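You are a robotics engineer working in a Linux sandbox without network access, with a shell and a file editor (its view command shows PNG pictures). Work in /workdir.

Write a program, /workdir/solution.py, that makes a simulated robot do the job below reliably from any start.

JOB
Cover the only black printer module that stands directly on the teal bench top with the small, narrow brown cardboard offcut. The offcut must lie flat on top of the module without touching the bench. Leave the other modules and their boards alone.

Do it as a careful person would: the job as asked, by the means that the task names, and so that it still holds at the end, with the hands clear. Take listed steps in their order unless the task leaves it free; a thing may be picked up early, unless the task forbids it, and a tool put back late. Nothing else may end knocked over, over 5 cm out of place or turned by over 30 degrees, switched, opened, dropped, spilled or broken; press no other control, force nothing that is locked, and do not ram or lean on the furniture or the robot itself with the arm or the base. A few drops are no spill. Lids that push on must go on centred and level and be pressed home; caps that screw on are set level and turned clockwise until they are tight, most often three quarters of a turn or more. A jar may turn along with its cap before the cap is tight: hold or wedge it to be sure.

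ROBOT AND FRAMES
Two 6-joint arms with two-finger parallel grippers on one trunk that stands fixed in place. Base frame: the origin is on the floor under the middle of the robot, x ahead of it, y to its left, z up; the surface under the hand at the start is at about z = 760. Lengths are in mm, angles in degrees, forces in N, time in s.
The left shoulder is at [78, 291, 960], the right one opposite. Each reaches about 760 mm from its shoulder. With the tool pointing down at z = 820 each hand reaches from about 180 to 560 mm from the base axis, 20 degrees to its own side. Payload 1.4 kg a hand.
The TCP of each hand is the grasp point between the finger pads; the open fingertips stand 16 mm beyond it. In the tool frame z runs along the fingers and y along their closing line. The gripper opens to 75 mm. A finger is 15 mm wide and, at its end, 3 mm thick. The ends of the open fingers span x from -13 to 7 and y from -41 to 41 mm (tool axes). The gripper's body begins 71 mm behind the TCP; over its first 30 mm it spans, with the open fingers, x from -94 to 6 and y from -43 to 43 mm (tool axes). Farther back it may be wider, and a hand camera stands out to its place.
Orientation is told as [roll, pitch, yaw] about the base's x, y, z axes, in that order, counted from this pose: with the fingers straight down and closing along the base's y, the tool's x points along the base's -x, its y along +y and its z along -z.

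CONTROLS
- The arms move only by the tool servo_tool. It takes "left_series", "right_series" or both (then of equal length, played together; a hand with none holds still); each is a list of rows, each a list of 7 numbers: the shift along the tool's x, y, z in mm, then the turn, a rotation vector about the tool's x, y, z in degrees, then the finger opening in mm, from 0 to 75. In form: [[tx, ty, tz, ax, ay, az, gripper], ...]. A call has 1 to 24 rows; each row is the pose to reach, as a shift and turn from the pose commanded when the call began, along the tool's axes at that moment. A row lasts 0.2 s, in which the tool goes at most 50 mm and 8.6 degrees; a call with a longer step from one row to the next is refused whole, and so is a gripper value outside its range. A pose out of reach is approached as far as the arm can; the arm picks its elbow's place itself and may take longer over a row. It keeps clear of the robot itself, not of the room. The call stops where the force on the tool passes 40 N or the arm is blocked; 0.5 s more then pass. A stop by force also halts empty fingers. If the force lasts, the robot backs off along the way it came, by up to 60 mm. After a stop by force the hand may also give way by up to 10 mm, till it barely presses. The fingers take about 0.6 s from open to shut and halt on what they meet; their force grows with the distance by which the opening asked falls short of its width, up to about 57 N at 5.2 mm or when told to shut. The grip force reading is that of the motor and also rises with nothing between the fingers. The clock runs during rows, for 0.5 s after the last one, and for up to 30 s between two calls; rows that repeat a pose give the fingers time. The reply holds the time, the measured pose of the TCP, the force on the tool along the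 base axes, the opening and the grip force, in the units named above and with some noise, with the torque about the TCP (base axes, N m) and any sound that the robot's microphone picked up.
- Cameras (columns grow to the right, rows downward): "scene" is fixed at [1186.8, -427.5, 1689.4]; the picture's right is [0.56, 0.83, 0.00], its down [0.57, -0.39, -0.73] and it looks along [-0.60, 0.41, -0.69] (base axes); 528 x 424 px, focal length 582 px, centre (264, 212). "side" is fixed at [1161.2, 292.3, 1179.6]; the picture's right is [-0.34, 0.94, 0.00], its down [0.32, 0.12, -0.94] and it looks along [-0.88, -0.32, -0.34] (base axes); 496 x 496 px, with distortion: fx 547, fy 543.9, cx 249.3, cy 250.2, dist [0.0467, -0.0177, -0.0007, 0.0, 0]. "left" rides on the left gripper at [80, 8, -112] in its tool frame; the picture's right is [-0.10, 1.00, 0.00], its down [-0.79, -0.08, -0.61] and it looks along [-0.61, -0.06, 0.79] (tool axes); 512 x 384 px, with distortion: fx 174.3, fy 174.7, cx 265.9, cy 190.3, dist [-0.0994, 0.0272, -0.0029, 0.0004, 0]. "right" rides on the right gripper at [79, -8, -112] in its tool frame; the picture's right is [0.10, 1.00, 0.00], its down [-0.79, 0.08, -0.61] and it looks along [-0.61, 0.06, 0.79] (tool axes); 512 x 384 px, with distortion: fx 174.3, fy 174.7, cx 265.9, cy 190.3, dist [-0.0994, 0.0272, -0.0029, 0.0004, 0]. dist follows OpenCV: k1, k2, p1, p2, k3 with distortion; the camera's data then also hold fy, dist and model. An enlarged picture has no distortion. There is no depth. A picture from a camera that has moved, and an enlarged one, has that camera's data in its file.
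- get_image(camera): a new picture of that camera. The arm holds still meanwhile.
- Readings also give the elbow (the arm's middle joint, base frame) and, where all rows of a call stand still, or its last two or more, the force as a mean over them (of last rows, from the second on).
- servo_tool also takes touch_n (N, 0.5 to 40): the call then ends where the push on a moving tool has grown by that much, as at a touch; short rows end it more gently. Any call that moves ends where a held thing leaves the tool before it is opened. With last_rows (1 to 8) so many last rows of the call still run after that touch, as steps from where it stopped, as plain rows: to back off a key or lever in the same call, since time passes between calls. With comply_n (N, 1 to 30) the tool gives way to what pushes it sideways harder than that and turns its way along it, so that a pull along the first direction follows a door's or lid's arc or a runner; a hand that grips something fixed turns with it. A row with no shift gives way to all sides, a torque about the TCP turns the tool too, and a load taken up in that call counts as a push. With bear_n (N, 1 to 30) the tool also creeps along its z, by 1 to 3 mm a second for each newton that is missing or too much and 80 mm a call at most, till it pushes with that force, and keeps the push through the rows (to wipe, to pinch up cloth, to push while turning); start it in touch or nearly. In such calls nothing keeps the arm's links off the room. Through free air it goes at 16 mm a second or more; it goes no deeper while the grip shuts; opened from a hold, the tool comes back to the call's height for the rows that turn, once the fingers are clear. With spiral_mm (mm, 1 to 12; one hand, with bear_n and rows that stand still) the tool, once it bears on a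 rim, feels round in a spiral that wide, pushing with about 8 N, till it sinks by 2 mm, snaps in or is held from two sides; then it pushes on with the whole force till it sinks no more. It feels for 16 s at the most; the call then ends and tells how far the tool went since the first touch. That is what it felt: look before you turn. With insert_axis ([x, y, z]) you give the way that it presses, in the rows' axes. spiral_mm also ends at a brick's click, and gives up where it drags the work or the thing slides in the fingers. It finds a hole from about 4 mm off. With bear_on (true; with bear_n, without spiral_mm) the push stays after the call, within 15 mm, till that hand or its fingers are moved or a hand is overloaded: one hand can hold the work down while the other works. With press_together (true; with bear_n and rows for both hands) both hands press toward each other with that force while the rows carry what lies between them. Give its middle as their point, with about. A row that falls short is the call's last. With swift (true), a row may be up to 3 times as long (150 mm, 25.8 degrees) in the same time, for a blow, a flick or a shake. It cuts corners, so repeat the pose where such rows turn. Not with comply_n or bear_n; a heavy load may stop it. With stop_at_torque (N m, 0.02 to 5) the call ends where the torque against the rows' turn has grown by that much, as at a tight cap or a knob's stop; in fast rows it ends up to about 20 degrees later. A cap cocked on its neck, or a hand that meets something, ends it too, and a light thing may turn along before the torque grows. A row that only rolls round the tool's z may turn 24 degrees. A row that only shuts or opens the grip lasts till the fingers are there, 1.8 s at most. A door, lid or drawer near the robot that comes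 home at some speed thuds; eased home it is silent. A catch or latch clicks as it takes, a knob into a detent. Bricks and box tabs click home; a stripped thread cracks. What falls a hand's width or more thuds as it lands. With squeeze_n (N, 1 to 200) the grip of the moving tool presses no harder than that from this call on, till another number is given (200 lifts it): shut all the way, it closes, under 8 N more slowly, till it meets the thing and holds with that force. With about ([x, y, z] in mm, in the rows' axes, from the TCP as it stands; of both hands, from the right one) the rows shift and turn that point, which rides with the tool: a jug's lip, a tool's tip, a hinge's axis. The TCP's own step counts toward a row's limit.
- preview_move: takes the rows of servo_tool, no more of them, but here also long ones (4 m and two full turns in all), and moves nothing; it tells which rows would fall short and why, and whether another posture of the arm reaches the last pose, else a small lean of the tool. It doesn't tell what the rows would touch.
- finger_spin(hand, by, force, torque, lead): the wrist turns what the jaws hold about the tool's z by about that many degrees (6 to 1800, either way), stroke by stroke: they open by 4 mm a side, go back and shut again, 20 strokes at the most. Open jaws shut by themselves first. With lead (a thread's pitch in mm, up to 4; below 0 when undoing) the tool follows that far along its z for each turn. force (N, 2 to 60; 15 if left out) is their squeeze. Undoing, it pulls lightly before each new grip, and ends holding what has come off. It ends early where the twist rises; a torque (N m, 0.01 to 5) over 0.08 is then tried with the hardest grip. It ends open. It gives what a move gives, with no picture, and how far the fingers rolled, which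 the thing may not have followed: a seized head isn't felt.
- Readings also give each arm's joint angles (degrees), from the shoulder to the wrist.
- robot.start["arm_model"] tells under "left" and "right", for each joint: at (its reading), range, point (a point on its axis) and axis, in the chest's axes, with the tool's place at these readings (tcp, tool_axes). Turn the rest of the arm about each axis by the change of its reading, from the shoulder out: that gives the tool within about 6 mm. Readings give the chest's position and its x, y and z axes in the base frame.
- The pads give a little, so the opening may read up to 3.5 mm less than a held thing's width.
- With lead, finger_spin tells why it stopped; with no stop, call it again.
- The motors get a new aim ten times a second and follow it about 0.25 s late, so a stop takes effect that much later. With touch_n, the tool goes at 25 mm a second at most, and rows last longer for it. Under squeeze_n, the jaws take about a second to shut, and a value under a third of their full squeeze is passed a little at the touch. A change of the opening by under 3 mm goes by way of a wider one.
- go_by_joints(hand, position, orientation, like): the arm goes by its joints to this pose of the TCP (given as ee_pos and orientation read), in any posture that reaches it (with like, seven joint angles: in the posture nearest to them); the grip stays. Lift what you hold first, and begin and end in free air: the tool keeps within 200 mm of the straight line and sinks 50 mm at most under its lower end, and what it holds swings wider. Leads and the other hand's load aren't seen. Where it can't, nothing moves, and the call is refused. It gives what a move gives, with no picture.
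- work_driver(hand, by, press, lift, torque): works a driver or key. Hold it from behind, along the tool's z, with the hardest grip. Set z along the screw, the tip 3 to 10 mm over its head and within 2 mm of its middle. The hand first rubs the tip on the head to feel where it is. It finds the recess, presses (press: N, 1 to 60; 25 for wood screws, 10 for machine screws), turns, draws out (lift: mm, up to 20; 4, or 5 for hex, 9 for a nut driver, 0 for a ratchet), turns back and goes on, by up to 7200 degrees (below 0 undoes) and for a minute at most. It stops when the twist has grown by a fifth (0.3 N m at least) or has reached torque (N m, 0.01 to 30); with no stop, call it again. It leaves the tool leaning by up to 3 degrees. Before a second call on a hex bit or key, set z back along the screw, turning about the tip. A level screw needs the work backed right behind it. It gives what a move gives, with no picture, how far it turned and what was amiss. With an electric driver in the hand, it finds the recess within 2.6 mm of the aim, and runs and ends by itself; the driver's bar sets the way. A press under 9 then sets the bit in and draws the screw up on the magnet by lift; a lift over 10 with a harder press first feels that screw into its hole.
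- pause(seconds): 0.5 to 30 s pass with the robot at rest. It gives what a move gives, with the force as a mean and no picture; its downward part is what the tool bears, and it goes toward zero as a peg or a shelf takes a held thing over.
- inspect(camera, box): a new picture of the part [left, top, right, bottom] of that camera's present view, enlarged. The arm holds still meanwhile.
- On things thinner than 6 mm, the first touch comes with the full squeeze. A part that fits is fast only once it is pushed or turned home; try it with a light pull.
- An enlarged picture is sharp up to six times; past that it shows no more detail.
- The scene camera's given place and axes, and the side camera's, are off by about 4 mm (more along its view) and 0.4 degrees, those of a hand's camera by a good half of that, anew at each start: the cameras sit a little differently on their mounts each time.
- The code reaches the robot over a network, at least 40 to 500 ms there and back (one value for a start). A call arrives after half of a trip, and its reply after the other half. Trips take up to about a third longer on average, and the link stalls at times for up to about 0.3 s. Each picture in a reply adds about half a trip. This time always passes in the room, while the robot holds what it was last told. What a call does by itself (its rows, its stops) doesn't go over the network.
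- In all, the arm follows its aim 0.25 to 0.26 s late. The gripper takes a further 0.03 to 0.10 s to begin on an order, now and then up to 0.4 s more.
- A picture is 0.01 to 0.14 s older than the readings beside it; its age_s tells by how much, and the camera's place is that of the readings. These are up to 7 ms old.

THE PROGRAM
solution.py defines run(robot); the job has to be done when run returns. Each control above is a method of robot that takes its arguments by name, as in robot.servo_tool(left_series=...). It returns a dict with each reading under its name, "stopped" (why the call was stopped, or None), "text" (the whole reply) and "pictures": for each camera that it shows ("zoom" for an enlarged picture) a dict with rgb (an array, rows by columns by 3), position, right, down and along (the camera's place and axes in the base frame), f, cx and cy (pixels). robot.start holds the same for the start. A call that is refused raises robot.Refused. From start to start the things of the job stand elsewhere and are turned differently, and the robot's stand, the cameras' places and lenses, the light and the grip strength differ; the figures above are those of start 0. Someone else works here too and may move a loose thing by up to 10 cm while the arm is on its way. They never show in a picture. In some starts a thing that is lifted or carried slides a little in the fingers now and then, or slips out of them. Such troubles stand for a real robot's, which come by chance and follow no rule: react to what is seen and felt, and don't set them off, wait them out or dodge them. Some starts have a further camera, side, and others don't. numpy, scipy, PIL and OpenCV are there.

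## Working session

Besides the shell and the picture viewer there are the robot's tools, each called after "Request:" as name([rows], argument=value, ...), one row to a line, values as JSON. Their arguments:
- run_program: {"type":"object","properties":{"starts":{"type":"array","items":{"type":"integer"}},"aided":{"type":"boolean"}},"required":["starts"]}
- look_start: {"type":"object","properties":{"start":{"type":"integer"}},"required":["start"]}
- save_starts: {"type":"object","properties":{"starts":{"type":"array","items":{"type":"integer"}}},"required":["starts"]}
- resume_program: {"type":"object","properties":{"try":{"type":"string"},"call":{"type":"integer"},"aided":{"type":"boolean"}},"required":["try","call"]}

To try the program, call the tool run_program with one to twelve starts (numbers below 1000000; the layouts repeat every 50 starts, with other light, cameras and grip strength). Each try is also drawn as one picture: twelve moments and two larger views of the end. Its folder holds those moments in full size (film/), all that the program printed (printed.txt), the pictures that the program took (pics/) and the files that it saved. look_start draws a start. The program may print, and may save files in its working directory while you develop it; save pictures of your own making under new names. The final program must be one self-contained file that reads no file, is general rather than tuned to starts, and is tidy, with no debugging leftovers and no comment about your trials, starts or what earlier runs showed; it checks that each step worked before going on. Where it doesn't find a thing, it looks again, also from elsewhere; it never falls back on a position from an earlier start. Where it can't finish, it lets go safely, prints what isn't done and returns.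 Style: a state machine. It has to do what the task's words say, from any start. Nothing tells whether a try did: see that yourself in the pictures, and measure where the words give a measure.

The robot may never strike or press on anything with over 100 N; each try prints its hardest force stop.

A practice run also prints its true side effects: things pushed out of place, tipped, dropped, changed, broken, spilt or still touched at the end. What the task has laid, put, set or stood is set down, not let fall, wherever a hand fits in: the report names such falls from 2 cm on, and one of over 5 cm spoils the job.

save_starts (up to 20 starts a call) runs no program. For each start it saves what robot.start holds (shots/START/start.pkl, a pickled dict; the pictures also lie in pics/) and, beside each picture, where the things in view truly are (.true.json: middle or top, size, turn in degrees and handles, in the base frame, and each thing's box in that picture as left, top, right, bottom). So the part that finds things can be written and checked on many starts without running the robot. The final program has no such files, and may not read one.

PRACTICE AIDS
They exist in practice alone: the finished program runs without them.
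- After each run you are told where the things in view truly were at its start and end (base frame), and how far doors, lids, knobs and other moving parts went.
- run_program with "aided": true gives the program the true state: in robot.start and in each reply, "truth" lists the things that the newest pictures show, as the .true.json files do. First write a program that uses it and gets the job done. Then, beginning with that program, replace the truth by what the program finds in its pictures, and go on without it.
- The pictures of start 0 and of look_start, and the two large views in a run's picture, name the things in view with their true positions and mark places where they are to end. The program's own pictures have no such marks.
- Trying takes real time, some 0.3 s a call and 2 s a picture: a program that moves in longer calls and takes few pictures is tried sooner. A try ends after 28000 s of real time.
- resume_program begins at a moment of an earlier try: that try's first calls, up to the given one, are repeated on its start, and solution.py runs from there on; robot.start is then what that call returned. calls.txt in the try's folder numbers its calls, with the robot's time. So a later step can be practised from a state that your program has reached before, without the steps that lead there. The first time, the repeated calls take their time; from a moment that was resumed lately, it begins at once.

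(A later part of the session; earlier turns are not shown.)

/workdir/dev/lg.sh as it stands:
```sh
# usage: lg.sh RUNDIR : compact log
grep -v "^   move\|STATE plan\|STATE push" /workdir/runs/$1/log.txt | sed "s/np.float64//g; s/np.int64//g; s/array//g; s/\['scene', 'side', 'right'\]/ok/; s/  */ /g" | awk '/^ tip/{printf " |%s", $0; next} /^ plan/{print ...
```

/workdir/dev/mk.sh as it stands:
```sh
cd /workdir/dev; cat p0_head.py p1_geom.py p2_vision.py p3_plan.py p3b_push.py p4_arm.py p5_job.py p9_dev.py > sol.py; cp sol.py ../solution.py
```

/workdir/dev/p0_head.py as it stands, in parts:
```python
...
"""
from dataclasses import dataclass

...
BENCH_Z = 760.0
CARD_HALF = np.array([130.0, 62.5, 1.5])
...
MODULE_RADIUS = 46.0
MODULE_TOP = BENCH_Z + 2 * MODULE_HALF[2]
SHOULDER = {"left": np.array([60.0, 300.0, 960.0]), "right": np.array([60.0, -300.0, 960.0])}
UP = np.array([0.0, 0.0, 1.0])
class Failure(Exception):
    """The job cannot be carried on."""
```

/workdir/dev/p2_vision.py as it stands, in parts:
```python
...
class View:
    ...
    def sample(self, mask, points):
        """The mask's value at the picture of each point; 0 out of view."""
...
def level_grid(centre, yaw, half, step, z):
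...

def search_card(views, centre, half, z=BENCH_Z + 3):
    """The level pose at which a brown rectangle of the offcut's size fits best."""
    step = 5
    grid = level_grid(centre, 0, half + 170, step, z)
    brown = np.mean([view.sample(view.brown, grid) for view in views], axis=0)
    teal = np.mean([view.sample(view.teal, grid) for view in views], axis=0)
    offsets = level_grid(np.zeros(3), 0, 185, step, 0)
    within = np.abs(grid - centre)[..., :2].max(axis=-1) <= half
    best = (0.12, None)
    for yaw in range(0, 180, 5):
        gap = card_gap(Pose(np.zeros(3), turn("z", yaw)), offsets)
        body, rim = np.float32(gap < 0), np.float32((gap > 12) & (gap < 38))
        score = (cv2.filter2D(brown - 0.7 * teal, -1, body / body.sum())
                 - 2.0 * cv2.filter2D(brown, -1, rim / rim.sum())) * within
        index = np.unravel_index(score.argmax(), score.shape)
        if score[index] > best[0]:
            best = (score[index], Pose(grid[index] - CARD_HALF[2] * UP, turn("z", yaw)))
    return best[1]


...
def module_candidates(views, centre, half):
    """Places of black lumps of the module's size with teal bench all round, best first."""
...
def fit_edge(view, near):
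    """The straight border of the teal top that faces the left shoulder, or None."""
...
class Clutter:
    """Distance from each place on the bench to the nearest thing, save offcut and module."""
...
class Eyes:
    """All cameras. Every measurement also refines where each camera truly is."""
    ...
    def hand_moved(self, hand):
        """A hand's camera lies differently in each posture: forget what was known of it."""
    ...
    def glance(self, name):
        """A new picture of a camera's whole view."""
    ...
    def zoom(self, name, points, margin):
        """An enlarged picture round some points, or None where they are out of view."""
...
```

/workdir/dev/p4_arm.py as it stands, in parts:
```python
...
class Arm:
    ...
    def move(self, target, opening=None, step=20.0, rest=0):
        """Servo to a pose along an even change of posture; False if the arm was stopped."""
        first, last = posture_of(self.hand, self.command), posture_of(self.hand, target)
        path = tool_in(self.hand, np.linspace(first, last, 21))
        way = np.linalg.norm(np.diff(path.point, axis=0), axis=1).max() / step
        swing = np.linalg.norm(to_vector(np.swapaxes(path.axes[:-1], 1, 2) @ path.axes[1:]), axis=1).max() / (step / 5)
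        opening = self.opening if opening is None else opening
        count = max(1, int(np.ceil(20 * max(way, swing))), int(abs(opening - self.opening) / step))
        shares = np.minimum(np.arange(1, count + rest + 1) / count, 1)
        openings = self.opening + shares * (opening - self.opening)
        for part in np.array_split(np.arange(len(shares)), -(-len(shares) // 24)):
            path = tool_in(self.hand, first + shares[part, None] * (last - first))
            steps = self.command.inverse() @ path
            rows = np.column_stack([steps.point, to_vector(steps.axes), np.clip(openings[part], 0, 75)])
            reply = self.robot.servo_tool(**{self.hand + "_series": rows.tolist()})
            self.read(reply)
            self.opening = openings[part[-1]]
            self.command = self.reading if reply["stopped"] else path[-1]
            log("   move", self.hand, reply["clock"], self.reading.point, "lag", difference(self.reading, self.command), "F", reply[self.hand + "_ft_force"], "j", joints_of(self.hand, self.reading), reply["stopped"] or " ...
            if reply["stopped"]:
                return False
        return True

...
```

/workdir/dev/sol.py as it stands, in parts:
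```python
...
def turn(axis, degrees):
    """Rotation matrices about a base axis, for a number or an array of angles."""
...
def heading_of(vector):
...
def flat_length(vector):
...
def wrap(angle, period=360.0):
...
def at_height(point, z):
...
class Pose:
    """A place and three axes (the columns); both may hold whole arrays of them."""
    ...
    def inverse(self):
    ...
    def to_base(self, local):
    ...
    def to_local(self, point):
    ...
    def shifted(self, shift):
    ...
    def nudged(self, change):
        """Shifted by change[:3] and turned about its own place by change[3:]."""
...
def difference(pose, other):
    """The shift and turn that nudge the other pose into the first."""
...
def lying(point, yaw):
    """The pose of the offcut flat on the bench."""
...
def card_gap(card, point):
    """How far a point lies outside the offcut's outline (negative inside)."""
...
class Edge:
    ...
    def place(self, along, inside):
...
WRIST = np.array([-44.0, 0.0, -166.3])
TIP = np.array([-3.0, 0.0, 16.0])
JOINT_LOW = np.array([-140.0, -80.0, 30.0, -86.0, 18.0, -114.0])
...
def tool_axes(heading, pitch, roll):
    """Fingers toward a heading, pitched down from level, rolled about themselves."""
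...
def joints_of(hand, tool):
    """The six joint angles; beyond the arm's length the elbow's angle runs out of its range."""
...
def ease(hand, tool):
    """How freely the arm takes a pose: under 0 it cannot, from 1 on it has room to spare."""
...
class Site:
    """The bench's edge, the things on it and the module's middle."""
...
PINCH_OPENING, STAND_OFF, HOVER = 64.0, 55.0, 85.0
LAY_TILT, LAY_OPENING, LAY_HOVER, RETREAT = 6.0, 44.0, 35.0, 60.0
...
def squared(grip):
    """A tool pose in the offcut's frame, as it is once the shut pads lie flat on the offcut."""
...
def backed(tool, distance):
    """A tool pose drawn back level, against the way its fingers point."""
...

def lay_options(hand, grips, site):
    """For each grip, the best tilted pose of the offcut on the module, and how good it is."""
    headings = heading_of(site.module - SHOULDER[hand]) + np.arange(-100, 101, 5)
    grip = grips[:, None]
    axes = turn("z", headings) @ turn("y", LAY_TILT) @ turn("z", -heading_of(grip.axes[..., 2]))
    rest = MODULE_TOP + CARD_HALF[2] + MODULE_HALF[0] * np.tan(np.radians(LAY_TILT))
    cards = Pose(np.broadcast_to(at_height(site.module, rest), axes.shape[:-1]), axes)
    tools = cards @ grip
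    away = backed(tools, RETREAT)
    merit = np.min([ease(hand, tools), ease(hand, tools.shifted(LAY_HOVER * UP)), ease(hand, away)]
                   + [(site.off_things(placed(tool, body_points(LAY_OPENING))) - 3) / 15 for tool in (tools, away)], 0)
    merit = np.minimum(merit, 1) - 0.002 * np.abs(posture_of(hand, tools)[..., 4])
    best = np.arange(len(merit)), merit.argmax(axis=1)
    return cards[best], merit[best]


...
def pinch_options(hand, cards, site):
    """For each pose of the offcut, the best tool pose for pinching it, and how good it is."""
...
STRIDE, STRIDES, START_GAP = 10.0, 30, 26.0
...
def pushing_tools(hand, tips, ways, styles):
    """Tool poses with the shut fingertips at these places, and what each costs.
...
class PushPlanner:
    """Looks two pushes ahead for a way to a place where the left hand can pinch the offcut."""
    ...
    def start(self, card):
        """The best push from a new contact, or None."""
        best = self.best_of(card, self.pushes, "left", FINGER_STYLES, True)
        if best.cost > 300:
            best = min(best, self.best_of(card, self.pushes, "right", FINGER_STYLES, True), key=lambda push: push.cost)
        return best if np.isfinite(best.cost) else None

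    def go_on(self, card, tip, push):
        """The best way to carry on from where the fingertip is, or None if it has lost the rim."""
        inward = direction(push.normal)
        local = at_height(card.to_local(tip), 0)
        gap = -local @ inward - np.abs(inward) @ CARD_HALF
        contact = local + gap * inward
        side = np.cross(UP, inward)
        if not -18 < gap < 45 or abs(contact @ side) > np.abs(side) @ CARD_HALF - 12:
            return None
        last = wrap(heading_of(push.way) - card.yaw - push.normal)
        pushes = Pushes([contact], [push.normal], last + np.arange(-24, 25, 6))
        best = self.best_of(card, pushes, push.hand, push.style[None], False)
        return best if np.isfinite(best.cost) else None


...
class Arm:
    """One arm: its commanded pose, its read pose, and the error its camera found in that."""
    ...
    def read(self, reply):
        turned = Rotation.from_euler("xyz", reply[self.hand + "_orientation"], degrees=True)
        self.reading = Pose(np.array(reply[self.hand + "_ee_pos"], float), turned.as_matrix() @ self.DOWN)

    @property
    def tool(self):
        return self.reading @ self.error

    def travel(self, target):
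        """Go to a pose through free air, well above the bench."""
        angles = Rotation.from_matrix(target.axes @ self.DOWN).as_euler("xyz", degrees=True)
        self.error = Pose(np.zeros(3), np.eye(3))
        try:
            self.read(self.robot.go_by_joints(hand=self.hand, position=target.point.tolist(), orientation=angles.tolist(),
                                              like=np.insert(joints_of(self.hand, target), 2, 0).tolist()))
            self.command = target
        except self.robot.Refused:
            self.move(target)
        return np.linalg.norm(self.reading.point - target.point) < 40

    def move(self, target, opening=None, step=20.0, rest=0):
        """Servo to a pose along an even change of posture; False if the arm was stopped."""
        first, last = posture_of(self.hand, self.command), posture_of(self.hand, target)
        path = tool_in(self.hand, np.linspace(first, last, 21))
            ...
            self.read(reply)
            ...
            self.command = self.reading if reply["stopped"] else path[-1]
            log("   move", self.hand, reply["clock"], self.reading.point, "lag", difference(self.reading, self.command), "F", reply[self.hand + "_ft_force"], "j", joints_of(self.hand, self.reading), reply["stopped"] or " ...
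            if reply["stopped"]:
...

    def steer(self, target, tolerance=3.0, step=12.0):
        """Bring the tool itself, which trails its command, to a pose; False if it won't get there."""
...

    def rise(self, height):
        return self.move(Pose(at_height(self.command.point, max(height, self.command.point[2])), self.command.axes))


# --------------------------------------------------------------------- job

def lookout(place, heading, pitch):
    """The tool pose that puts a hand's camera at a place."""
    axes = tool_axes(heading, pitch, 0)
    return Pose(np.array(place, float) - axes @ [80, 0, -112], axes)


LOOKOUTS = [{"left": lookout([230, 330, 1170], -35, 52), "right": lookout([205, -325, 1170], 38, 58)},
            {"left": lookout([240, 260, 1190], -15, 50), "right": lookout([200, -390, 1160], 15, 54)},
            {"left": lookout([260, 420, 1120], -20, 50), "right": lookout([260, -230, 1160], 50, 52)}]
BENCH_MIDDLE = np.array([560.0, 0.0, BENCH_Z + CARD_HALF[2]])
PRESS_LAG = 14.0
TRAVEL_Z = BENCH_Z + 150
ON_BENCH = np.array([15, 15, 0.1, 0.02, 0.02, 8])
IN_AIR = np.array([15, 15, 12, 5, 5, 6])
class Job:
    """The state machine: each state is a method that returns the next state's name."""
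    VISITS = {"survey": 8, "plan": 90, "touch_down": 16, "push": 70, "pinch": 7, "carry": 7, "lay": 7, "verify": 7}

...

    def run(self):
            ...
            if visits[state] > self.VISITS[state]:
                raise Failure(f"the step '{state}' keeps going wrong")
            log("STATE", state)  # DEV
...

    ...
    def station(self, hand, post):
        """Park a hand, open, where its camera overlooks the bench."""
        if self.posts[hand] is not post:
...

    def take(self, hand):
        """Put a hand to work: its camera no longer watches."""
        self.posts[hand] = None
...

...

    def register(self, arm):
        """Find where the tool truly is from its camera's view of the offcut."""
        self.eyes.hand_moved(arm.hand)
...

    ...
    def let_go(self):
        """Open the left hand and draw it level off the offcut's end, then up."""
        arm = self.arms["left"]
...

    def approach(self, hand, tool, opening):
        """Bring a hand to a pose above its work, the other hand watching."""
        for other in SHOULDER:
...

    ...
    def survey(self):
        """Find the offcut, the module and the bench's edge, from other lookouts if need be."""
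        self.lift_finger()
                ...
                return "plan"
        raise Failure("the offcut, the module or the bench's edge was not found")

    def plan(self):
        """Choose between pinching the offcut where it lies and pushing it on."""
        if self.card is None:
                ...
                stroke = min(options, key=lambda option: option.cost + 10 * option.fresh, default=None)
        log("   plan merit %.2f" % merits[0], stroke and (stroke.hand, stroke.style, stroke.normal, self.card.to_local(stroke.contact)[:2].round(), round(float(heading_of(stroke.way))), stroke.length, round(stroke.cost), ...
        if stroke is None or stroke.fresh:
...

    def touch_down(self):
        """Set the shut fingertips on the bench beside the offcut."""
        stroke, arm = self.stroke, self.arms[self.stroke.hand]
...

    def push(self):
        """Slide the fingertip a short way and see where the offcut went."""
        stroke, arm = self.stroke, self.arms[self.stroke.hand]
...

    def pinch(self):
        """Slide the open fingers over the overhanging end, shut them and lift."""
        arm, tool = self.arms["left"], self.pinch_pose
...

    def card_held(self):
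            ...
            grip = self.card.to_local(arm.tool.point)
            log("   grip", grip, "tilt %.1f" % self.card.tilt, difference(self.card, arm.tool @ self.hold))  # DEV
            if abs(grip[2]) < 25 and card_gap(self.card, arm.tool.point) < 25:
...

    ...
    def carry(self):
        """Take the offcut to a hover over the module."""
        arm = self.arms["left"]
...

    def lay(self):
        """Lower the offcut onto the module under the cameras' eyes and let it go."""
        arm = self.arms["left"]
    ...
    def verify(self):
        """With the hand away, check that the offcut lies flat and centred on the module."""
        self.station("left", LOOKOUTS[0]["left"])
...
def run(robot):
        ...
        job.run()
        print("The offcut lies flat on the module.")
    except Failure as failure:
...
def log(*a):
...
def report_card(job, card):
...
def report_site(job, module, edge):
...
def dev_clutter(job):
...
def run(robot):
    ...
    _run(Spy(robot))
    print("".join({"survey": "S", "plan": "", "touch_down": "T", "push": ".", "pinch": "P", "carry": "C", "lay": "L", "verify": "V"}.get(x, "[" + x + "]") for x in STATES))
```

```bash
cd /workdir; grep -i "opening\|grip" runs/011_start1/printed.txt | head -8 | cut -c1-250; grep -i "opening\|grip" runs/005_start0/printed.txt | head -8 | cut -c1-250
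cd dev; cp p5_job.py bak/p5_v016.py; cat > p5_job.py <<'E'


# --------------------------------------------------------------------- job

def lookout(place, heading, pitch):
    """The tool pose that puts a hand's camera at a place."""
    axes = tool_axes(heading, pitch, 0)
    return Pose(np.array(place, float) - axes @ HAND_CAMERA, axes)


LOOKOUTS = [{"left": lookout([230, 330, 1170], -35, 52), "right": lookout([200, -385, 1150], 36, 45)},
            {"left": lookout([240, 260, 1190], -15, 50), "right": lookout([230, -240, 1160], 40, 50)},
            {"left": lookout([260, 420, 1120], -20, 50), "right": lookout([200, -390, 1160], 15, 56)}]
BENCH_MIDDLE = np.array([560.0, 0.0, BENCH_Z + CARD_HALF[2]])
TRAVEL_Z, CARRY_HOVER, PRESS_LAG = BENCH_Z + 150, 65.0, 14.0
ON_BENCH = np.array([15, 15, 0.1, 0.02, 0.02, 8])
OFF_BENCH = np.array([15, 15, 12, 5, 5, 6])
AS_SEEN = np.array([1, 1, 0.1, 0.02, 0.02, 0.3])


def lies_flat(card, z):
    return card.tilt < 3.5 and abs(card.point[2] - CARD_HALF[2] - z) < 12


class Job:
    """The state machine: each state is a method that returns the next state's name."""
    VISITS = {"survey": 10, "plan": 140, "touch_down": 24, "push": 110, "pinch": 8,
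              "carry": 8, "lay": 6, "put_back": 4, "verify": 6}

    def __init__(self, robot):
        self.eyes = Eyes(robot)
        self.arms = {hand: Arm(robot, hand) for hand in SHOULDER}
        self.posts = dict.fromkeys(SHOULDER)  # the lookout at which each idle hand stands
        self.site = self.planner = None
        self.card, self.spread = None, ON_BENCH  # the offcut as last seen; how it may differ next
        self.stroke, self.touching = None, False  # the push under way
        self.pinch_pose = self.goal = None  # the tool at the pinch; the offcut on the module
        self.hold = None  # the held offcut in the tool's frame
        self.picked = self.lifted = None  # the commands before and after lifting it

    def run(self):
        state, visits = "survey", dict.fromkeys(self.VISITS, 0)
        while state != "done":
            visits[state] += 1
            if visits[state] > self.VISITS[state]:
                raise Failure(f"the step '{state}' keeps going wrong")
            log("STATE", state)  # DEV
            state = getattr(self, state)()

    def withdraw(self):
        """Leave the offcut resting somewhere, with both hands clear of it."""
        self.lift_finger()
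        if self.hold is not None:
            self.put_back()
        for arm in self.arms.values():
            arm.rise(TRAVEL_Z)

    # Looking

    @property
    def watchers(self):
        return self.eyes.fixed + [hand for hand, post in self.posts.items() if post is not None]

    @property
    def aligned_watchers(self):
        return [name for name in self.watchers if self.eyes.cameras[name].aligned]

    def station(self, hand, post):
        """Park a hand, open, where its camera overlooks the bench."""
        if self.posts[hand] is not post:
            arm = self.take(hand)
            arm.rise(TRAVEL_Z)
            arm.travel(post)
            arm.move(arm.command, opening=75)
            self.eyes.hand_moved(hand)
            self.posts[hand] = post

    def take(self, hand):
        """Put a hand to work: its camera no longer watches."""
        self.posts[hand] = None
        return self.arms[hand]

    def look_for_card(self, guess, half=160):
        """Measure the offcut near a guess, failing that anywhere round it; False if unseen."""
        card = self.eyes.card(self.watchers, guess, self.spread)
        return self.note_card(card or self.search_round(guess.point, half))

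    def search_round(self, centre, half):
        for name in sorted(self.watchers, key=["scene", "right", "side", "left"].index):
            guess = search_card(self.eyes.glance(name), centre, half)
            card = guess and self.eyes.card(self.watchers, guess, self.spread)
            if card:
                return card
        return None

    def note_card(self, card):
        report_card(self, card)  # DEV
        if card and self.hold is None and lies_flat(card, BENCH_Z):
            card, self.spread = lying(card.point, card.yaw), ON_BENCH
        self.card = card
        return card is not None

    def card_stayed(self):
        """Look at the resting offcut again; False if it is no longer where it was."""
        before = self.card
        return (self.look_for_card(before) and flat_length(self.card.point - before.point) < 10
                and abs(wrap(self.card.yaw - before.yaw, 180)) < 5)

    def card_held(self):
        """Look at the offcut in the hand, from other lookouts if need be."""
        tool = self.arms["left"].tool
        for post in [self.posts["right"]] + [posts["right"] for posts in LOOKOUTS[::-1]]:
            self.station("right", post)
            if self.look_for_card(tool @ self.hold):
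                grip = self.card.to_local(tool.point)
                log("   grip", grip, "tilt %.1f" % self.card.tilt, difference(self.card, tool @ self.hold))  # DEV
                if abs(grip[2]) < 25 and card_gap(self.card, tool.point) < 20:
                    self.hold = tool.inverse() @ self.card
                    return True
            if not self.arms["left"].gripping:
                break
        return False

    def card_covers(self):
        """Whether the offcut lies flat at the module's height and all round over it."""
        return (lies_flat(self.card, MODULE_TOP)
                and card_gap(self.card, self.site.module) < 5 - MODULE_RADIUS)

    def find_module(self):
        """The module's middle, or None; once seen, it is looked for only near that place."""
        centre, half = (self.site.module, 130) if self.site else (BENCH_MIDDLE, 450)
        views = [self.eyes.glance(name) for name in self.aligned_watchers if name != "side"]
        for guess in module_candidates(views, centre, half)[:6]:
            module = self.eyes.module(self.watchers, guess)
            if module is not None:
                return module
        return None

    def module_gone(self):
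        """Whether a camera shows bare bench where the module stood."""
        module = self.site.module
        views = [self.eyes.zoom(name, module, 90) for name in self.aligned_watchers]
        core = level_grid(module, 0, 15, 5, module[2])
        log("   bare", [round(float(view.sample(view.teal & ~view.black, core).mean()), 2) for view in views if view])  # DEV
        return any(view.sample(view.teal & ~view.black, core).mean() > 0.7 for view in views if view)

    def find_edge(self):
        for name in ("right", "scene", "side"):
            if name in self.aligned_watchers:
                view = self.eyes.zoom(name, self.card.point, 280)
                edge = view and fit_edge(view, self.card.point)
                if edge:
                    return edge
        return None

    def find_site(self):
        """Measure the module, the bench's edge and the other things; None if one is missing."""
        module = self.find_module()
        if self.site:
            module, edge = self.site.module if module is None else module, self.site.edge
        else:
            edge = self.find_edge()
        report_site(self, module, edge)  # DEV
        if module is None or edge is None:
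            return None
        views = [self.eyes.glance(name) for name in self.aligned_watchers]
        return Site(edge, Clutter(views, self.card, module, edge), module)

    def register(self, arm):
        """Find where the tool truly is from its camera's view of the offcut."""
        self.eyes.hand_moved(arm.hand)
        view = self.eyes.glance(arm.hand)
        if self.eyes.card([arm.hand], self.card, AS_SEEN):
            arm.error = arm.reading.inverse() @ view.pose @ view.told.inverse() @ arm.reading
        log("   register", view.camera.aligned, difference(arm.tool, arm.reading))  # DEV

    # Moving

    def approach(self, hand, tool, opening):
        """Bring a hand to a pose above its work, the other hand watching."""
        for other in SHOULDER:
            if other != hand and self.posts[other] is None:
                self.station(other, LOOKOUTS[0][other])
        arm = self.take(hand)
        arm.rise(TRAVEL_Z)
        return arm.travel(raised(tool, TRAVEL_Z)) and arm.move(tool, opening=opening)

    def lift_finger(self):
        """Ease the fingertip off the bench and back from the offcut, then raise it."""
        if self.touching:
            arm = self.arms[self.stroke.hand]
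            arm.move(arm.command.shifted(arm.tip_lag), step=10)
            arm.move(arm.command.shifted(45 * UP - 20 * self.stroke.way), step=10)
            arm.rise(TRAVEL_Z)
            self.touching = False

    def let_go(self):
        """Open the left hand and draw it level off the offcut's end, then up."""
        arm = self.arms["left"]
        arm.move(arm.command, opening=max(arm.opening, LAY_OPENING), step=4, rest=3)
        self.hold = None
        arm.move(backed(arm.command, RETREAT), step=8)
        arm.rise(TRAVEL_Z)

    # States

    def survey(self):
        """Find the offcut, the module and the bench's edge, from other lookouts if need be."""
        self.lift_finger()
        for posts in LOOKOUTS:
            for hand, post in posts.items():
                self.station(hand, post)
            site = self.note_card(self.search_round(BENCH_MIDDLE, 450)) and self.find_site()
            if site:
                self.site, self.planner = site, PushPlanner(site)
                dev_clutter(self)  # DEV
                return "verify" if self.card_covers() else "plan"
        raise Failure("the offcut, the module or the bench's edge was not found")

    def plan(self):
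        """Choose between pinching the offcut where it lies and pushing it on."""
        if self.card is None:
            return "survey"
        card = lying(self.card.point, self.card.yaw)
        tools, (merit,) = pinch_options("left", card[None], self.site)
        self.pinch_pose, strokes = tools[0], []
        if self.touching and merit < 0.5:
            tip = self.arms[self.stroke.hand].tool.to_base(TIP)
            strokes += self.planner.go_on(card, tip, self.stroke)
        if merit < 0.35 and not (strokes and strokes[0].cost < self.stroke.cost + 5):
            strokes += self.planner.start(card)
        stroke = min(strokes, key=lambda stroke: stroke.cost + 10 * stroke.fresh, default=None)
        log("   plan merit %.2f" % merit, stroke and (stroke.hand, stroke.style, stroke.normal, self.card.to_local(stroke.contact)[:2].round(), round(float(heading_of(stroke.way))), stroke.length, round(stroke.cost), stroke.fresh))  # DEV
        if stroke is None or stroke.fresh:
            self.lift_finger()
        if stroke is None:
            return "pinch" if merit > -0.3 else "survey"
        self.stroke = stroke
        return "touch_down" if stroke.fresh else "push"

    def touch_down(self):
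        """Set the shut fingertips on the bench beside the offcut."""
        stroke, arm = self.stroke, self.arms[self.stroke.hand]
        tip = stroke.contact - START_GAP * stroke.way
        tool = pushing_tools(stroke.hand, tip, stroke.way, stroke.style)[0]
        if not self.approach(stroke.hand, tool.shifted(55 * UP), 0):
            return "survey"
        if not self.card_stayed():
            return "plan"
        self.register(arm)
        arm.move(arm.command.shifted(tip + 25 * UP - arm.tool.to_base(TIP)), step=12)
        arm.move(arm.command.shifted(at_height(tip - arm.tool.to_base(TIP), 0)), step=12)
        self.touching = True
        if arm.feel_down(BENCH_Z) and self.card_stayed():
            log("   down", arm.tool.to_base(TIP) - tip)  # DEV
            return "push"
        self.lift_finger()
        return "plan"

    def push(self):
        """Slide the fingertip a short way and see where the offcut went."""
        stroke, arm = self.stroke, self.arms[self.stroke.hand]
        length = min(stroke.length, 45)
        gap = max(card_gap(self.card, arm.tool.to_base(TIP)) - 6, 0) + 10 * stroke.fresh
        tip = at_height(arm.command.to_base(TIP) + (length + gap) * stroke.way,
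                        arm.reading.to_base(TIP)[2] - PRESS_LAG)
        moved = arm.move(pushing_tools(stroke.hand, tip, stroke.way, stroke.style)[0], step=8)
        self.look_for_card(self.card.shifted(0.6 * length * stroke.way))
        log("   tip", self.card and self.card.to_local(arm.tool.to_base(TIP)))  # DEV
        if not moved:
            self.lift_finger()
        return "plan"

    def pinch(self):
        """Slide the open fingers over the overhanging end, shut them and lift."""
        arm, tool = self.arms["left"], self.pinch_pose
        ready = backed(tool, STAND_OFF)
        if not self.approach("left", ready.shifted(HOVER * UP), PINCH_OPENING):
            return "survey"
        if not self.card_stayed():
            return "plan"
        self.register(arm)
        if not (arm.steer(ready, 4) and self.card_stayed() and arm.steer(tool)):
            self.let_go()
            return "survey"
        self.hold, self.spread = squared(self.card.inverse() @ tool).inverse(), OFF_BENCH
        self.picked = arm.command
        arm.shut()
        droop = max(0, -2 * CARD_HALF[0] * tool.axes[2, 2])
        arm.move(arm.command.shifted((75 + droop) * UP), step=10)
        self.lifted = arm.command
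        return "carry" if self.card_held() else "put_back"

    def carry(self):
        """Take the offcut to a hover over the module."""
        arm = self.arms["left"]
        module = self.find_module()
        report_site(self, module, None)  # DEV
        if module is not None:
            self.site.module = module
        self.goal = lay_options("left", squared(self.hold.inverse())[None], self.site)[0][0]
        arrived = arm.move(self.goal.shifted(CARRY_HOVER * UP) @ self.hold.inverse(), step=14)
        if not self.card_held():
            return "put_back"
        if arrived and not self.module_gone():
            return "lay"
        arm.move(self.lifted, step=14)
        return "carry"

    def lay(self):
        """Lower the offcut onto the module under the cameras' eyes and let it go."""
        arm = self.arms["left"]
        for height, tolerance in ((LAY_HOVER, 8), (12, 4), (0, 4)):
            for tries_left in range(6, -1, -1):
                change = difference(self.goal.shifted(height * UP), self.card) * [1, 1, 1, 1, 1, 0]
                miss = max(np.linalg.norm(change[:3]) / tolerance, np.linalg.norm(change[3:]) / 2)
                log("   lay", height, change)  # DEV
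                if miss < 1 or not tries_left:
                    break
                arm.move(self.card.nudged(change) @ self.card.inverse() @ arm.command, step=6)
                if not self.card_held():
                    return "put_back"
            if miss > 4:
                arm.rise(MODULE_TOP + CARRY_HOVER)
                return "carry"
        self.let_go()
        return "verify"

    def put_back(self):
        """Free the left hand; an offcut that it may still hold goes back where it was taken."""
        arm = self.arms["left"]
        if arm.gripping:
            arm.rise(MODULE_TOP + CARRY_HOVER)
            arm.move(self.lifted, step=14)
            arm.move(self.picked, step=8)
        self.let_go()
        return "survey"

    def verify(self):
        """With the hand away, check that the offcut lies flat and centred on the module."""
        self.station("left", LOOKOUTS[0]["left"])
        rest = Pose(at_height(self.site.module, MODULE_TOP + CARD_HALF[2]), turn("z", self.card.yaw))
        seen = self.look_for_card(rest)
        log("   verify", self.card and (self.card.point - rest.point, self.card.tilt))  # DEV
        return "done" if seen and self.card_covers() else "survey"


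def run(robot):
    job = Job(robot)
    try:
        job.run()
        print("The offcut lies flat on the module.")
    except (Failure, robot.Refused) as trouble:
        print(f"Not done: the offcut does not cover the module ({trouble}).")
        with suppress(robot.Refused):
            job.withdraw()
E
python3 - <<'E'
s=open('p0_head.py').read()
s=s.replace("from dataclasses","from contextlib import suppress\nfrom dataclasses")
open('p0_head.py','w').write(s)

s=open('p2_vision.py').read()
s=s.replace("def search_card(views, centre, half, z=BENCH_Z + 3):","def search_card(view, centre, half):")
s=s.replace("""    grid = level_grid(centre, 0, half + 170, step, z)
    brown = np.mean([view.sample(view.brown, grid) for view in views], axis=0)
    teal = np.mean([view.sample(view.teal, grid) for view in views], axis=0)
""","""    grid = level_grid(centre, 0, half + 170, step, centre[2] + CARD_HALF[2])
    brown, teal = view.sample(view.brown, grid), view.sample(view.teal, grid)
""")
open('p2_vision.py','w').write(s)

s=open('p3_plan.py').read()
s=s.replace("TIP = np","HAND_CAMERA = np.array([80.0, 0.0, -112.0])\nTIP = np")
s=s.replace('''def lay_options(''','''def raised(tool, z):
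    return Pose(at_height(tool.point, max(tool.point[2], z)), tool.axes)


def lay_options(''')
open('p3_plan.py','w').write(s)

s=open('p3b_push.py').read()
s=s.replace('"""The best push from a new contact, or None."""','"""The best push from a new contact, in a list that is empty if there is none."""')
s=s.replace('"""The best way to carry on from where the fingertip is, or None if it has lost the rim."""','"""The same for carrying on from where the fingertip is."""')
s=s.replace("return best if np.isfinite(best.cost) else None","return [best] if np.isfinite(best.cost) else []")
s=s.replace("""CARD_HALF - 12:
            return None""","""CARD_HALF - 12:
            return []""")
open('p3b_push.py','w').write(s)

s=open('p4_arm.py').read()
s=s.replace("""@ self.DOWN)

    @property
    def tool(self):
        return self.reading @ self.error
""","""@ self.DOWN)
        self.gap = reply[self.hand + "_opening"]
        self.squeeze = reply[self.hand + "_grasp_force"]  # DEV

    @property
    def tool(self):
        return self.reading @ self.error

    @property
    def tip_lag(self):
        return self.reading.to_base(TIP) - self.command.to_base(TIP)

    @property
    def gripping(self):
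        \"\"\"Whether something keeps the shut fingers apart.\"\"\"
        return True
""")
s=s.replace('''reply["stopped"] or "", extra''','''"o", self.gap, self.squeeze, reply["stopped"] or "", extra''')
a=s.index("    def rise(")
s=s[:a]+'''    def rise(self, height):
        return self.command.point[2] >= height or self.move(raised(self.command, height))

    def shut(self):
        self.move(self.command, opening=0, step=6)
        self.move(self.command, opening=0, rest=3)

    def feel_down(self, z):
        """Lower the fingertip until it stays behind its command, on a surface near that height."""
        free_lag = self.tip_lag[2]
        depth = self.tool.to_base(TIP)[2] - z + 10
        for _ in range(5):
            if not self.move(self.command.shifted(-depth * UP), step=6):
                return False
            depth = 10 - (self.tip_lag[2] - free_lag)
            if depth < 3:
                return True
        return False
'''
open('p4_arm.py','w').write(s)
s=open('p9_dev.py').read()
s=s.replace('"lay": "L",','"lay": "L", "put_back": "B",')
open('p9_dev.py','w').write(s)
E
sh mk.sh; python3 - <<'E'
exec(open('sol.py').read())
for p in LOOKOUTS:
    for h,t in p.items(): print(h,t.point,ease(h,t),joints_of(h,t))
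E
python3 -m pyflakes sol.py 2>&1 | head
```

```text
   grip [108.1  19.9   2.3] tilt 10.3 [-2.6  0.9 -2.4 -0.1  0.5 -0.1]
   grip [111.4  20.8   4.3] tilt 7.1 [ 0.7 -2.8 -4.4  1.1 -0.1 -0.2]
   grip [111.6  20.7   4.8] tilt 6.2 [-0.1 -0.1 -0.6  0.1  0.1  0. ]
   grip [110.9  21.4   4.5] tilt 6.1 [ 0.7  0.8  0.4  0.  -0.2  0. ]
   grip [110.8  21.5   4.8] tilt 6.2 [ 0.3  0.2 -0.5  0.1  0.1  0.1]
left_opening: 0.2
right_opening: 75.0
left [ 338.1  254.3 1131. ] 1.4100712543525376 [  1.8 -11.5  83.6  74.7  70.3 -27.3]
right [ 309.8 -305.2 1127.4] 1.2026720102333623 [-17.3 -19.   91.7  76.4  55.5 -43.5]
left [ 368.7  225.5 1155.6] 1.8109539394114584 [13.1 -6.3 74.8 71.5 88.8 -1.4]
right [ 332.1 -154.3 1125.6] 2.5454963234832277 [ 24.5 -11.1  86.5  65.6  80.1 -12. ]
left [ 385.2  374.4 1085.6] 2.915045633880476 [-21.2  -5.1  90.1  62.7  65.  -33.8]
right [ 324.6 -356.6 1111.9] 1.3017104465528497 [-18.7 -12.2  87.3  75.6  71.9 -29. ]
python3.13: No module named pyflakes
```

Request:
run_program(starts=[14,24], aided=true)

```text
start 14: the program ran to its end; ended at 207 s after 191 calls; force stops 0; side effects: none; picture: runs/017_start14/film.png
truly, at the start (base frame, mm): cardboard offcut middle [376.0, 107.0, 761.0], turned -152.0 degrees; printer module middle [578.0, -51.0, 776.0], turned 142.0 degrees; small module board middle [571.0, -59.0, 761.0], turned 142.0 degrees; screwdriver cord middle [332.0, -456.0, 766.0]
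truly, at the end (base frame, mm): cardboard offcut middle [587.0, -38.0, 793.0], turned 130.0 degrees; printer module middle [578.0, -51.0, 776.0], turned 142.0 degrees; screwdriver cord middle [332.0, -456.0, 766.0]; supply switch middle [148.0, -584.0, 819.0], turned to 11.0 degrees (shut -11.0, open 11.0)
truly, parts that move: supply switch turns from -11 (shut) to 11 (open) degrees: 11 at the start, 11 to 11 on the way, 11 at the end
The offcut lies flat on the module.
STT......T........PCLV

start 24: the program ran to its end; ended at 113 s after 139 calls; force stops 0; side effects: none; picture: runs/017_start24/film.png
truly, at the start (base frame, mm): cardboard offcut middle [524.0, 224.0, 761.0], turned -124.0 degrees; printer module middle [464.0, -225.0, 776.0], turned -46.0 degrees; small module board middle [472.0, -218.0, 761.0], turned -46.0 degrees; screwdriver cord middle [332.0, -456.0, 766.0]
truly, at the end (base frame, mm): cardboard offcut middle [455.0, -231.0, 793.0], turned -123.0 degrees; printer module middle [464.0, -225.0, 776.0], turned -46.0 degrees; screwdriver cord middle [332.0, -456.0, 766.0]
truly, parts that move: start lever turns from 0 (shut) to 5 (open) degrees: -0 at the start, -0 to -0 on the way, -0 at the end; direction switch slides from 0 (shut) to 8 (open) mm: -0 at the start, -0 to -0 on the way, -0 at the end; screwdriver bit turns from 0 (shut) to 360 (open) degrees: 0 at the start, 0 to 0 on the way, 0 at the end
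The offcut lies flat on the module.
ST....T...PCLV
```

```bash
cd /workdir/dev; python3 sm.py 017; for r in 017_start14 017_start24; do grep -h "move left\|STATE [a-z]*[^n]$\|bare" ../runs/$r/log.txt | sed 's/.* o \([0-9.-]*\) \([0-9.-]*\)/\1,\2/' | tr -s ' \n' ' ' | sed 's/STATE//g'; echo; done; sh lg.sh 017_start14 170 | head -34
```

```text
start14 {'scsileri': 2, 'scsiri': 15, 'scsi': 5, 'sc': 6, 'scri': 2} maxerr [5.9 3.2 0.9] minin 40 grip (array([-109.8,   37.8,    2.5]), array([ 6.8, 12.4,  3.2]), 6) 
      mod[ 2.9 -4.6] mod[ 3.6 -3.6] (([-1.,-1.5,0.4]),(0.))
start24 {'scsileri': 2, 'scsi': 3, 'sc': 3, 'scri': 1, 'scsiri': 11} maxerr [ 5.7 10.2  0.6] minin 43 grip (array([110.2,  40.2,   5. ]), array([10.2,  2.8,  8.5]), 5) 
      mod[ 1.3 -0.9] mod[ 2.5 -1.7] (([-0.2,-0.4,0.1]),(0.))
 survey 75.0,0.1 0.0,38.1 0.0,38.4 0.0,38.6 0.0,38.0 0.0,38.3 0.0,37.9 0.0,38.2 0.0,38.2 0.0,38.6 0.0,37.9 0.0,38.4  push 0.0,38.2  push 0.0,38.4  push 0.0,37.7  push 0.0,38.4  push 0.0,37.9  push 0.0,38.7 0.0,38.4 0.0,38.7 0.0,38.3 0.0,37.9 0.0,38.2 0.0,38.1 0.0,38.4  push 0.0,38.5  push 0.0,38.7  push 0.0,38.2  push 0.0,38.4  push 0.0,37.5  push 0.0,38.0  push 0.0,38.3  push 0.0,38.5 0.0,37.9 0.0,37.9 0.0,37.8  pinch 0.0,38.5 64.1,0.2 64.1,0.1 64.1,0.0 64.1,0.0 8.8,12.5 8.8,12.0 1.9,43.2  carry 1.9,43.5 1.9,43.7 bare [0.0, 0.0, 0.0]  lay 1.9,42.9 1.9,43.1 1.9,42.8 1.9,42.7 44.1,0.2 44.1,0.0 44.1,0.1  verify 75.1,0.1 
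 survey 74.8,0.1 0.0,44.9 0.0,45.1 0.0,44.9 0.0,45.3  push 0.0,45.3  push 0.0,45.0  push 0.0,45.5  push 0.0,45.5 0.0,44.9 0.0,45.0 0.0,44.9 0.0,45.5 0.0,44.9 0.0,45.4 0.0,45.1  push 0.0,45.3  push 0.0,44.8  push 0.0,45.4 0.0,45.2 0.0,45.2 0.0,45.4  pinch 0.0,44.9 64.1,0.1 64.1,0.1 64.1,0.0 64.1,0.0 2.6,53.7 2.6,53.4 2.3,51.6  carry 2.3,52.1 2.3,52.1 bare [0.0, 0.0, 0.0]  lay 2.3,52.2 2.3,52.1 2.3,51.9 44.2,0.0 44.1,0.0 44.3,0.0  verify 75.0,0.1 

STATE survey
 card [373.3 108.6] None err [-2.7 1.6 0.5] -0.1 0 ['scene', 'side', 'right']
 module [585. -37.3 776. ] err [ 2.9 -4.6] edge (-45.2, 129, 57) {'right': ([-0.1, -4.1, -0.2, -2.2, -1.8, 1.7]), 'left': ([-3. , 3.8, -3.1, -0.3, 3.7, -1.4])} | plan mer
STATE touch_down
 card [373.5 109.] (342, 57, 73) err [-2.5 2. 0.5] -0.0 0 ok
 register True [-0.1 20.2 -7. 4.3 2. -1.4]
 card [391.7 33.5] (301, 123, 72) err [-3.3 1.5 0.5] -0.1 0 ok | plan merit -3.86 (([ 0, 20, 0]), (0), ([-130., -18.]), 57, (160.0), 204, True)
STATE touch_down
 card [391.7 33.5] (301, 123, 72) err [-3.3 1.5 0.5] -0.0 0 ok
 register True [ 0.5 19.7 -6.7 4. 1.9 -1.1]
 card [391.7 33.5] (301, 123, 72) err [-3.3 1.5 0.5] -0.0 0 ['scene', 'side']
 down [ 3.6 -5.2 1.9]
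 card [412.2 50.1] (328, 126, 73) err [-2.8 2.1 0.5] -0.1 0 ok | tip [-142.5 -25. -1. ] | plan merit -3.02 (([ 0, 20, 0]), (0), ([-130., -25.]), 51, (240.0), 158, False)
 card [454.9 83.3] (381, 132, 73) err [-4.1 1.3 0.5] 0.0 0 ok | tip [-135.4 -6.4 -2.6] | plan merit -3.01 (([ 0, 20, 0]), (0), ([-130., -6.]), 51, (160.0), 154, False)
 card [486.4 104.1] (418, 140, 72) err [-3.6 2.1 0.5] -0.2 0 ok | tip [-133.2 7.4 -3.9] | plan merit -3.02 (([ 0, 20, 0]), (0), ([-130., 7.]), 57, (120.0), 139, False)
 card [516.8 122.7] (453, 148, 69) err [-4.2 1.7 0.5] -0.6 0 ok | tip [-133. 20.8 -5. ] | plan merit -2.98 (([ 0, 20, 0]), (0), ([-130., 21.]), 57, (80.0), 137, False)
 card [546.2 137.2] (484, 159, 66) err [-4.8 2.2 0.5] 0.2 0 ok | tip [-132. 38.5 -5.6] | plan merit -3.02 (([ 0, 20, 0]), (0), ([-130., 39.]), 57, (40.0), 133, False)
 card [570.7 146.5] (508, 169, 62) err [-4.3 2.5 0.5] -0.6 0 ok | tip [-132.8 54.9 -6.1] | plan merit -3.02 (([15, 20, 0]), (90), ([-50., -63.]), 77, (250.0), 136, True)
STATE touch_down
 card [571.7 146.7] (509, 170, 62) err [-4.3 2.7 0.5] 0.2 0 ['scene', 'side']
 register True [-5.2 13.4 -7.1 1.5 3.7 -0.9]
 card [571.7 146.6] (509, 170, 62) err [-4.3 2.6 0.5] 0.2 0 ['scene', 'side']
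 down [ 5.4 -3.3 4.6]
 card [572.1 160.8] (519, 160, 60) err [-3.9 2.8 0.5] -0.2 0 ['scene', 'side'] | tip [-32.4 -67.6 2.8] | plan merit -3.01 (([15, 20, 0]), (90), ([-32., -63.]), 101, (80.0
 card [568.4 208.3] (550, 124, 54) err [-4.6 2.3 0.5] 0.3 0 ['scene', 'side'] | tip [-24.2 -68.6 4.5] | plan merit -2.75 (([15, 20, 0]), (90), ([-24., -63.]), 83, (40.0),
 card [574. 254.8] (587, 95, 45) err [-5. 1.8 0.5] -0.5 0 ['scene'] | tip [-21.2 -64.4 2.3] | plan merit -0.63 (([15, 20, 0]), (90), ([-21., -62.]), 77, (40.0), 95, False
 card [580.6 286.6] (614, 77, 41) err [-4.4 1.6 0.5] 0.1 0 ['scene'] | tip [-14.9 -60.4 1.5] | plan merit 0.30 (([15, 20, 0]), (90), ([-15., -62.]), 65, (40.0), 96, False
 card [591.7 321.8] (647, 60, 39) err [-5.3 1.8 0.5] -0.4 0 ['scene'] | tip [ -9.3 -58.7 0.4] | plan merit 0.11 (([15, 20, 0]), (90), ([ -9., -63.]), 83, (10.0), 98, Fals
 card [591.9 322.7] (647, 59, 39) err [-5.1 1.7 0.5] -0.3 0 ['scene'] | tip [ -9.2 -57.9 0.6] | plan merit 0.11 (([15, 20, 0]), (90), ([ -9., -62.]), 83, (10.0), 98, Fals
 card [594.6 332.7] (656, 54, 39) err [-5.4 1.7 0.5] -0.4 0 ['scene'] | tip [ -9.6 -57.4 0.9] | plan merit 0.49 (([15, 20, 0]), (90), ([-10., -62.]), 71, (10.0), 99, Fals
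 card [599.1 348.8] (671, 46, 38) err [-4.9 0.8 0.5] -0.5 0 ['scene'] | tip [ -9.2 -58.6 0.5] | plan merit 0.75 None
STATE pinch
 card [599.1 353.9] (674, 42, 37) err [-5.9 2.9 0.5] -0.6 0 ['scene', 'right']
```

```bash
cd /workdir/dev; python3 - <<'E'
s=open('p4_arm.py').read()
s=s.replace('''apart."""
        return True''','''apart."""
        return self.opening == 0 and self.gap > 0.6''')
s=s.replace("self.opening = openings[part[-1]]","self.opening = round(openings[part[-1]], 2)")
open('p4_arm.py','w').write(s)
E
sh mk.sh; grep -A4 "STATE pinch" ../runs/017_start14/log.txt | head -0; grep "move left" ../runs/017_start14/log.txt | grep " o 8.8" | cut -c1-260
```

```text
   move left 160.1 [490.7 402.9 779. ] lag [ 2.1  2.2  9.1  0.8 -2.3 -0.4] F [-1.2, -0.7, 1.8] j [-34.4  62.2 124.7 -80.   36.6  71.6] o 8.8 12.5  
   move left 161.7 [490.7 402.8 779.1] lag [ 2.1  2.1  9.2  0.8 -2.3 -0.4] F [-1.0, -0.3, 0.9] j [-34.4  62.2 124.7 -80.   36.6  71.7] o 8.8 12.0  
```

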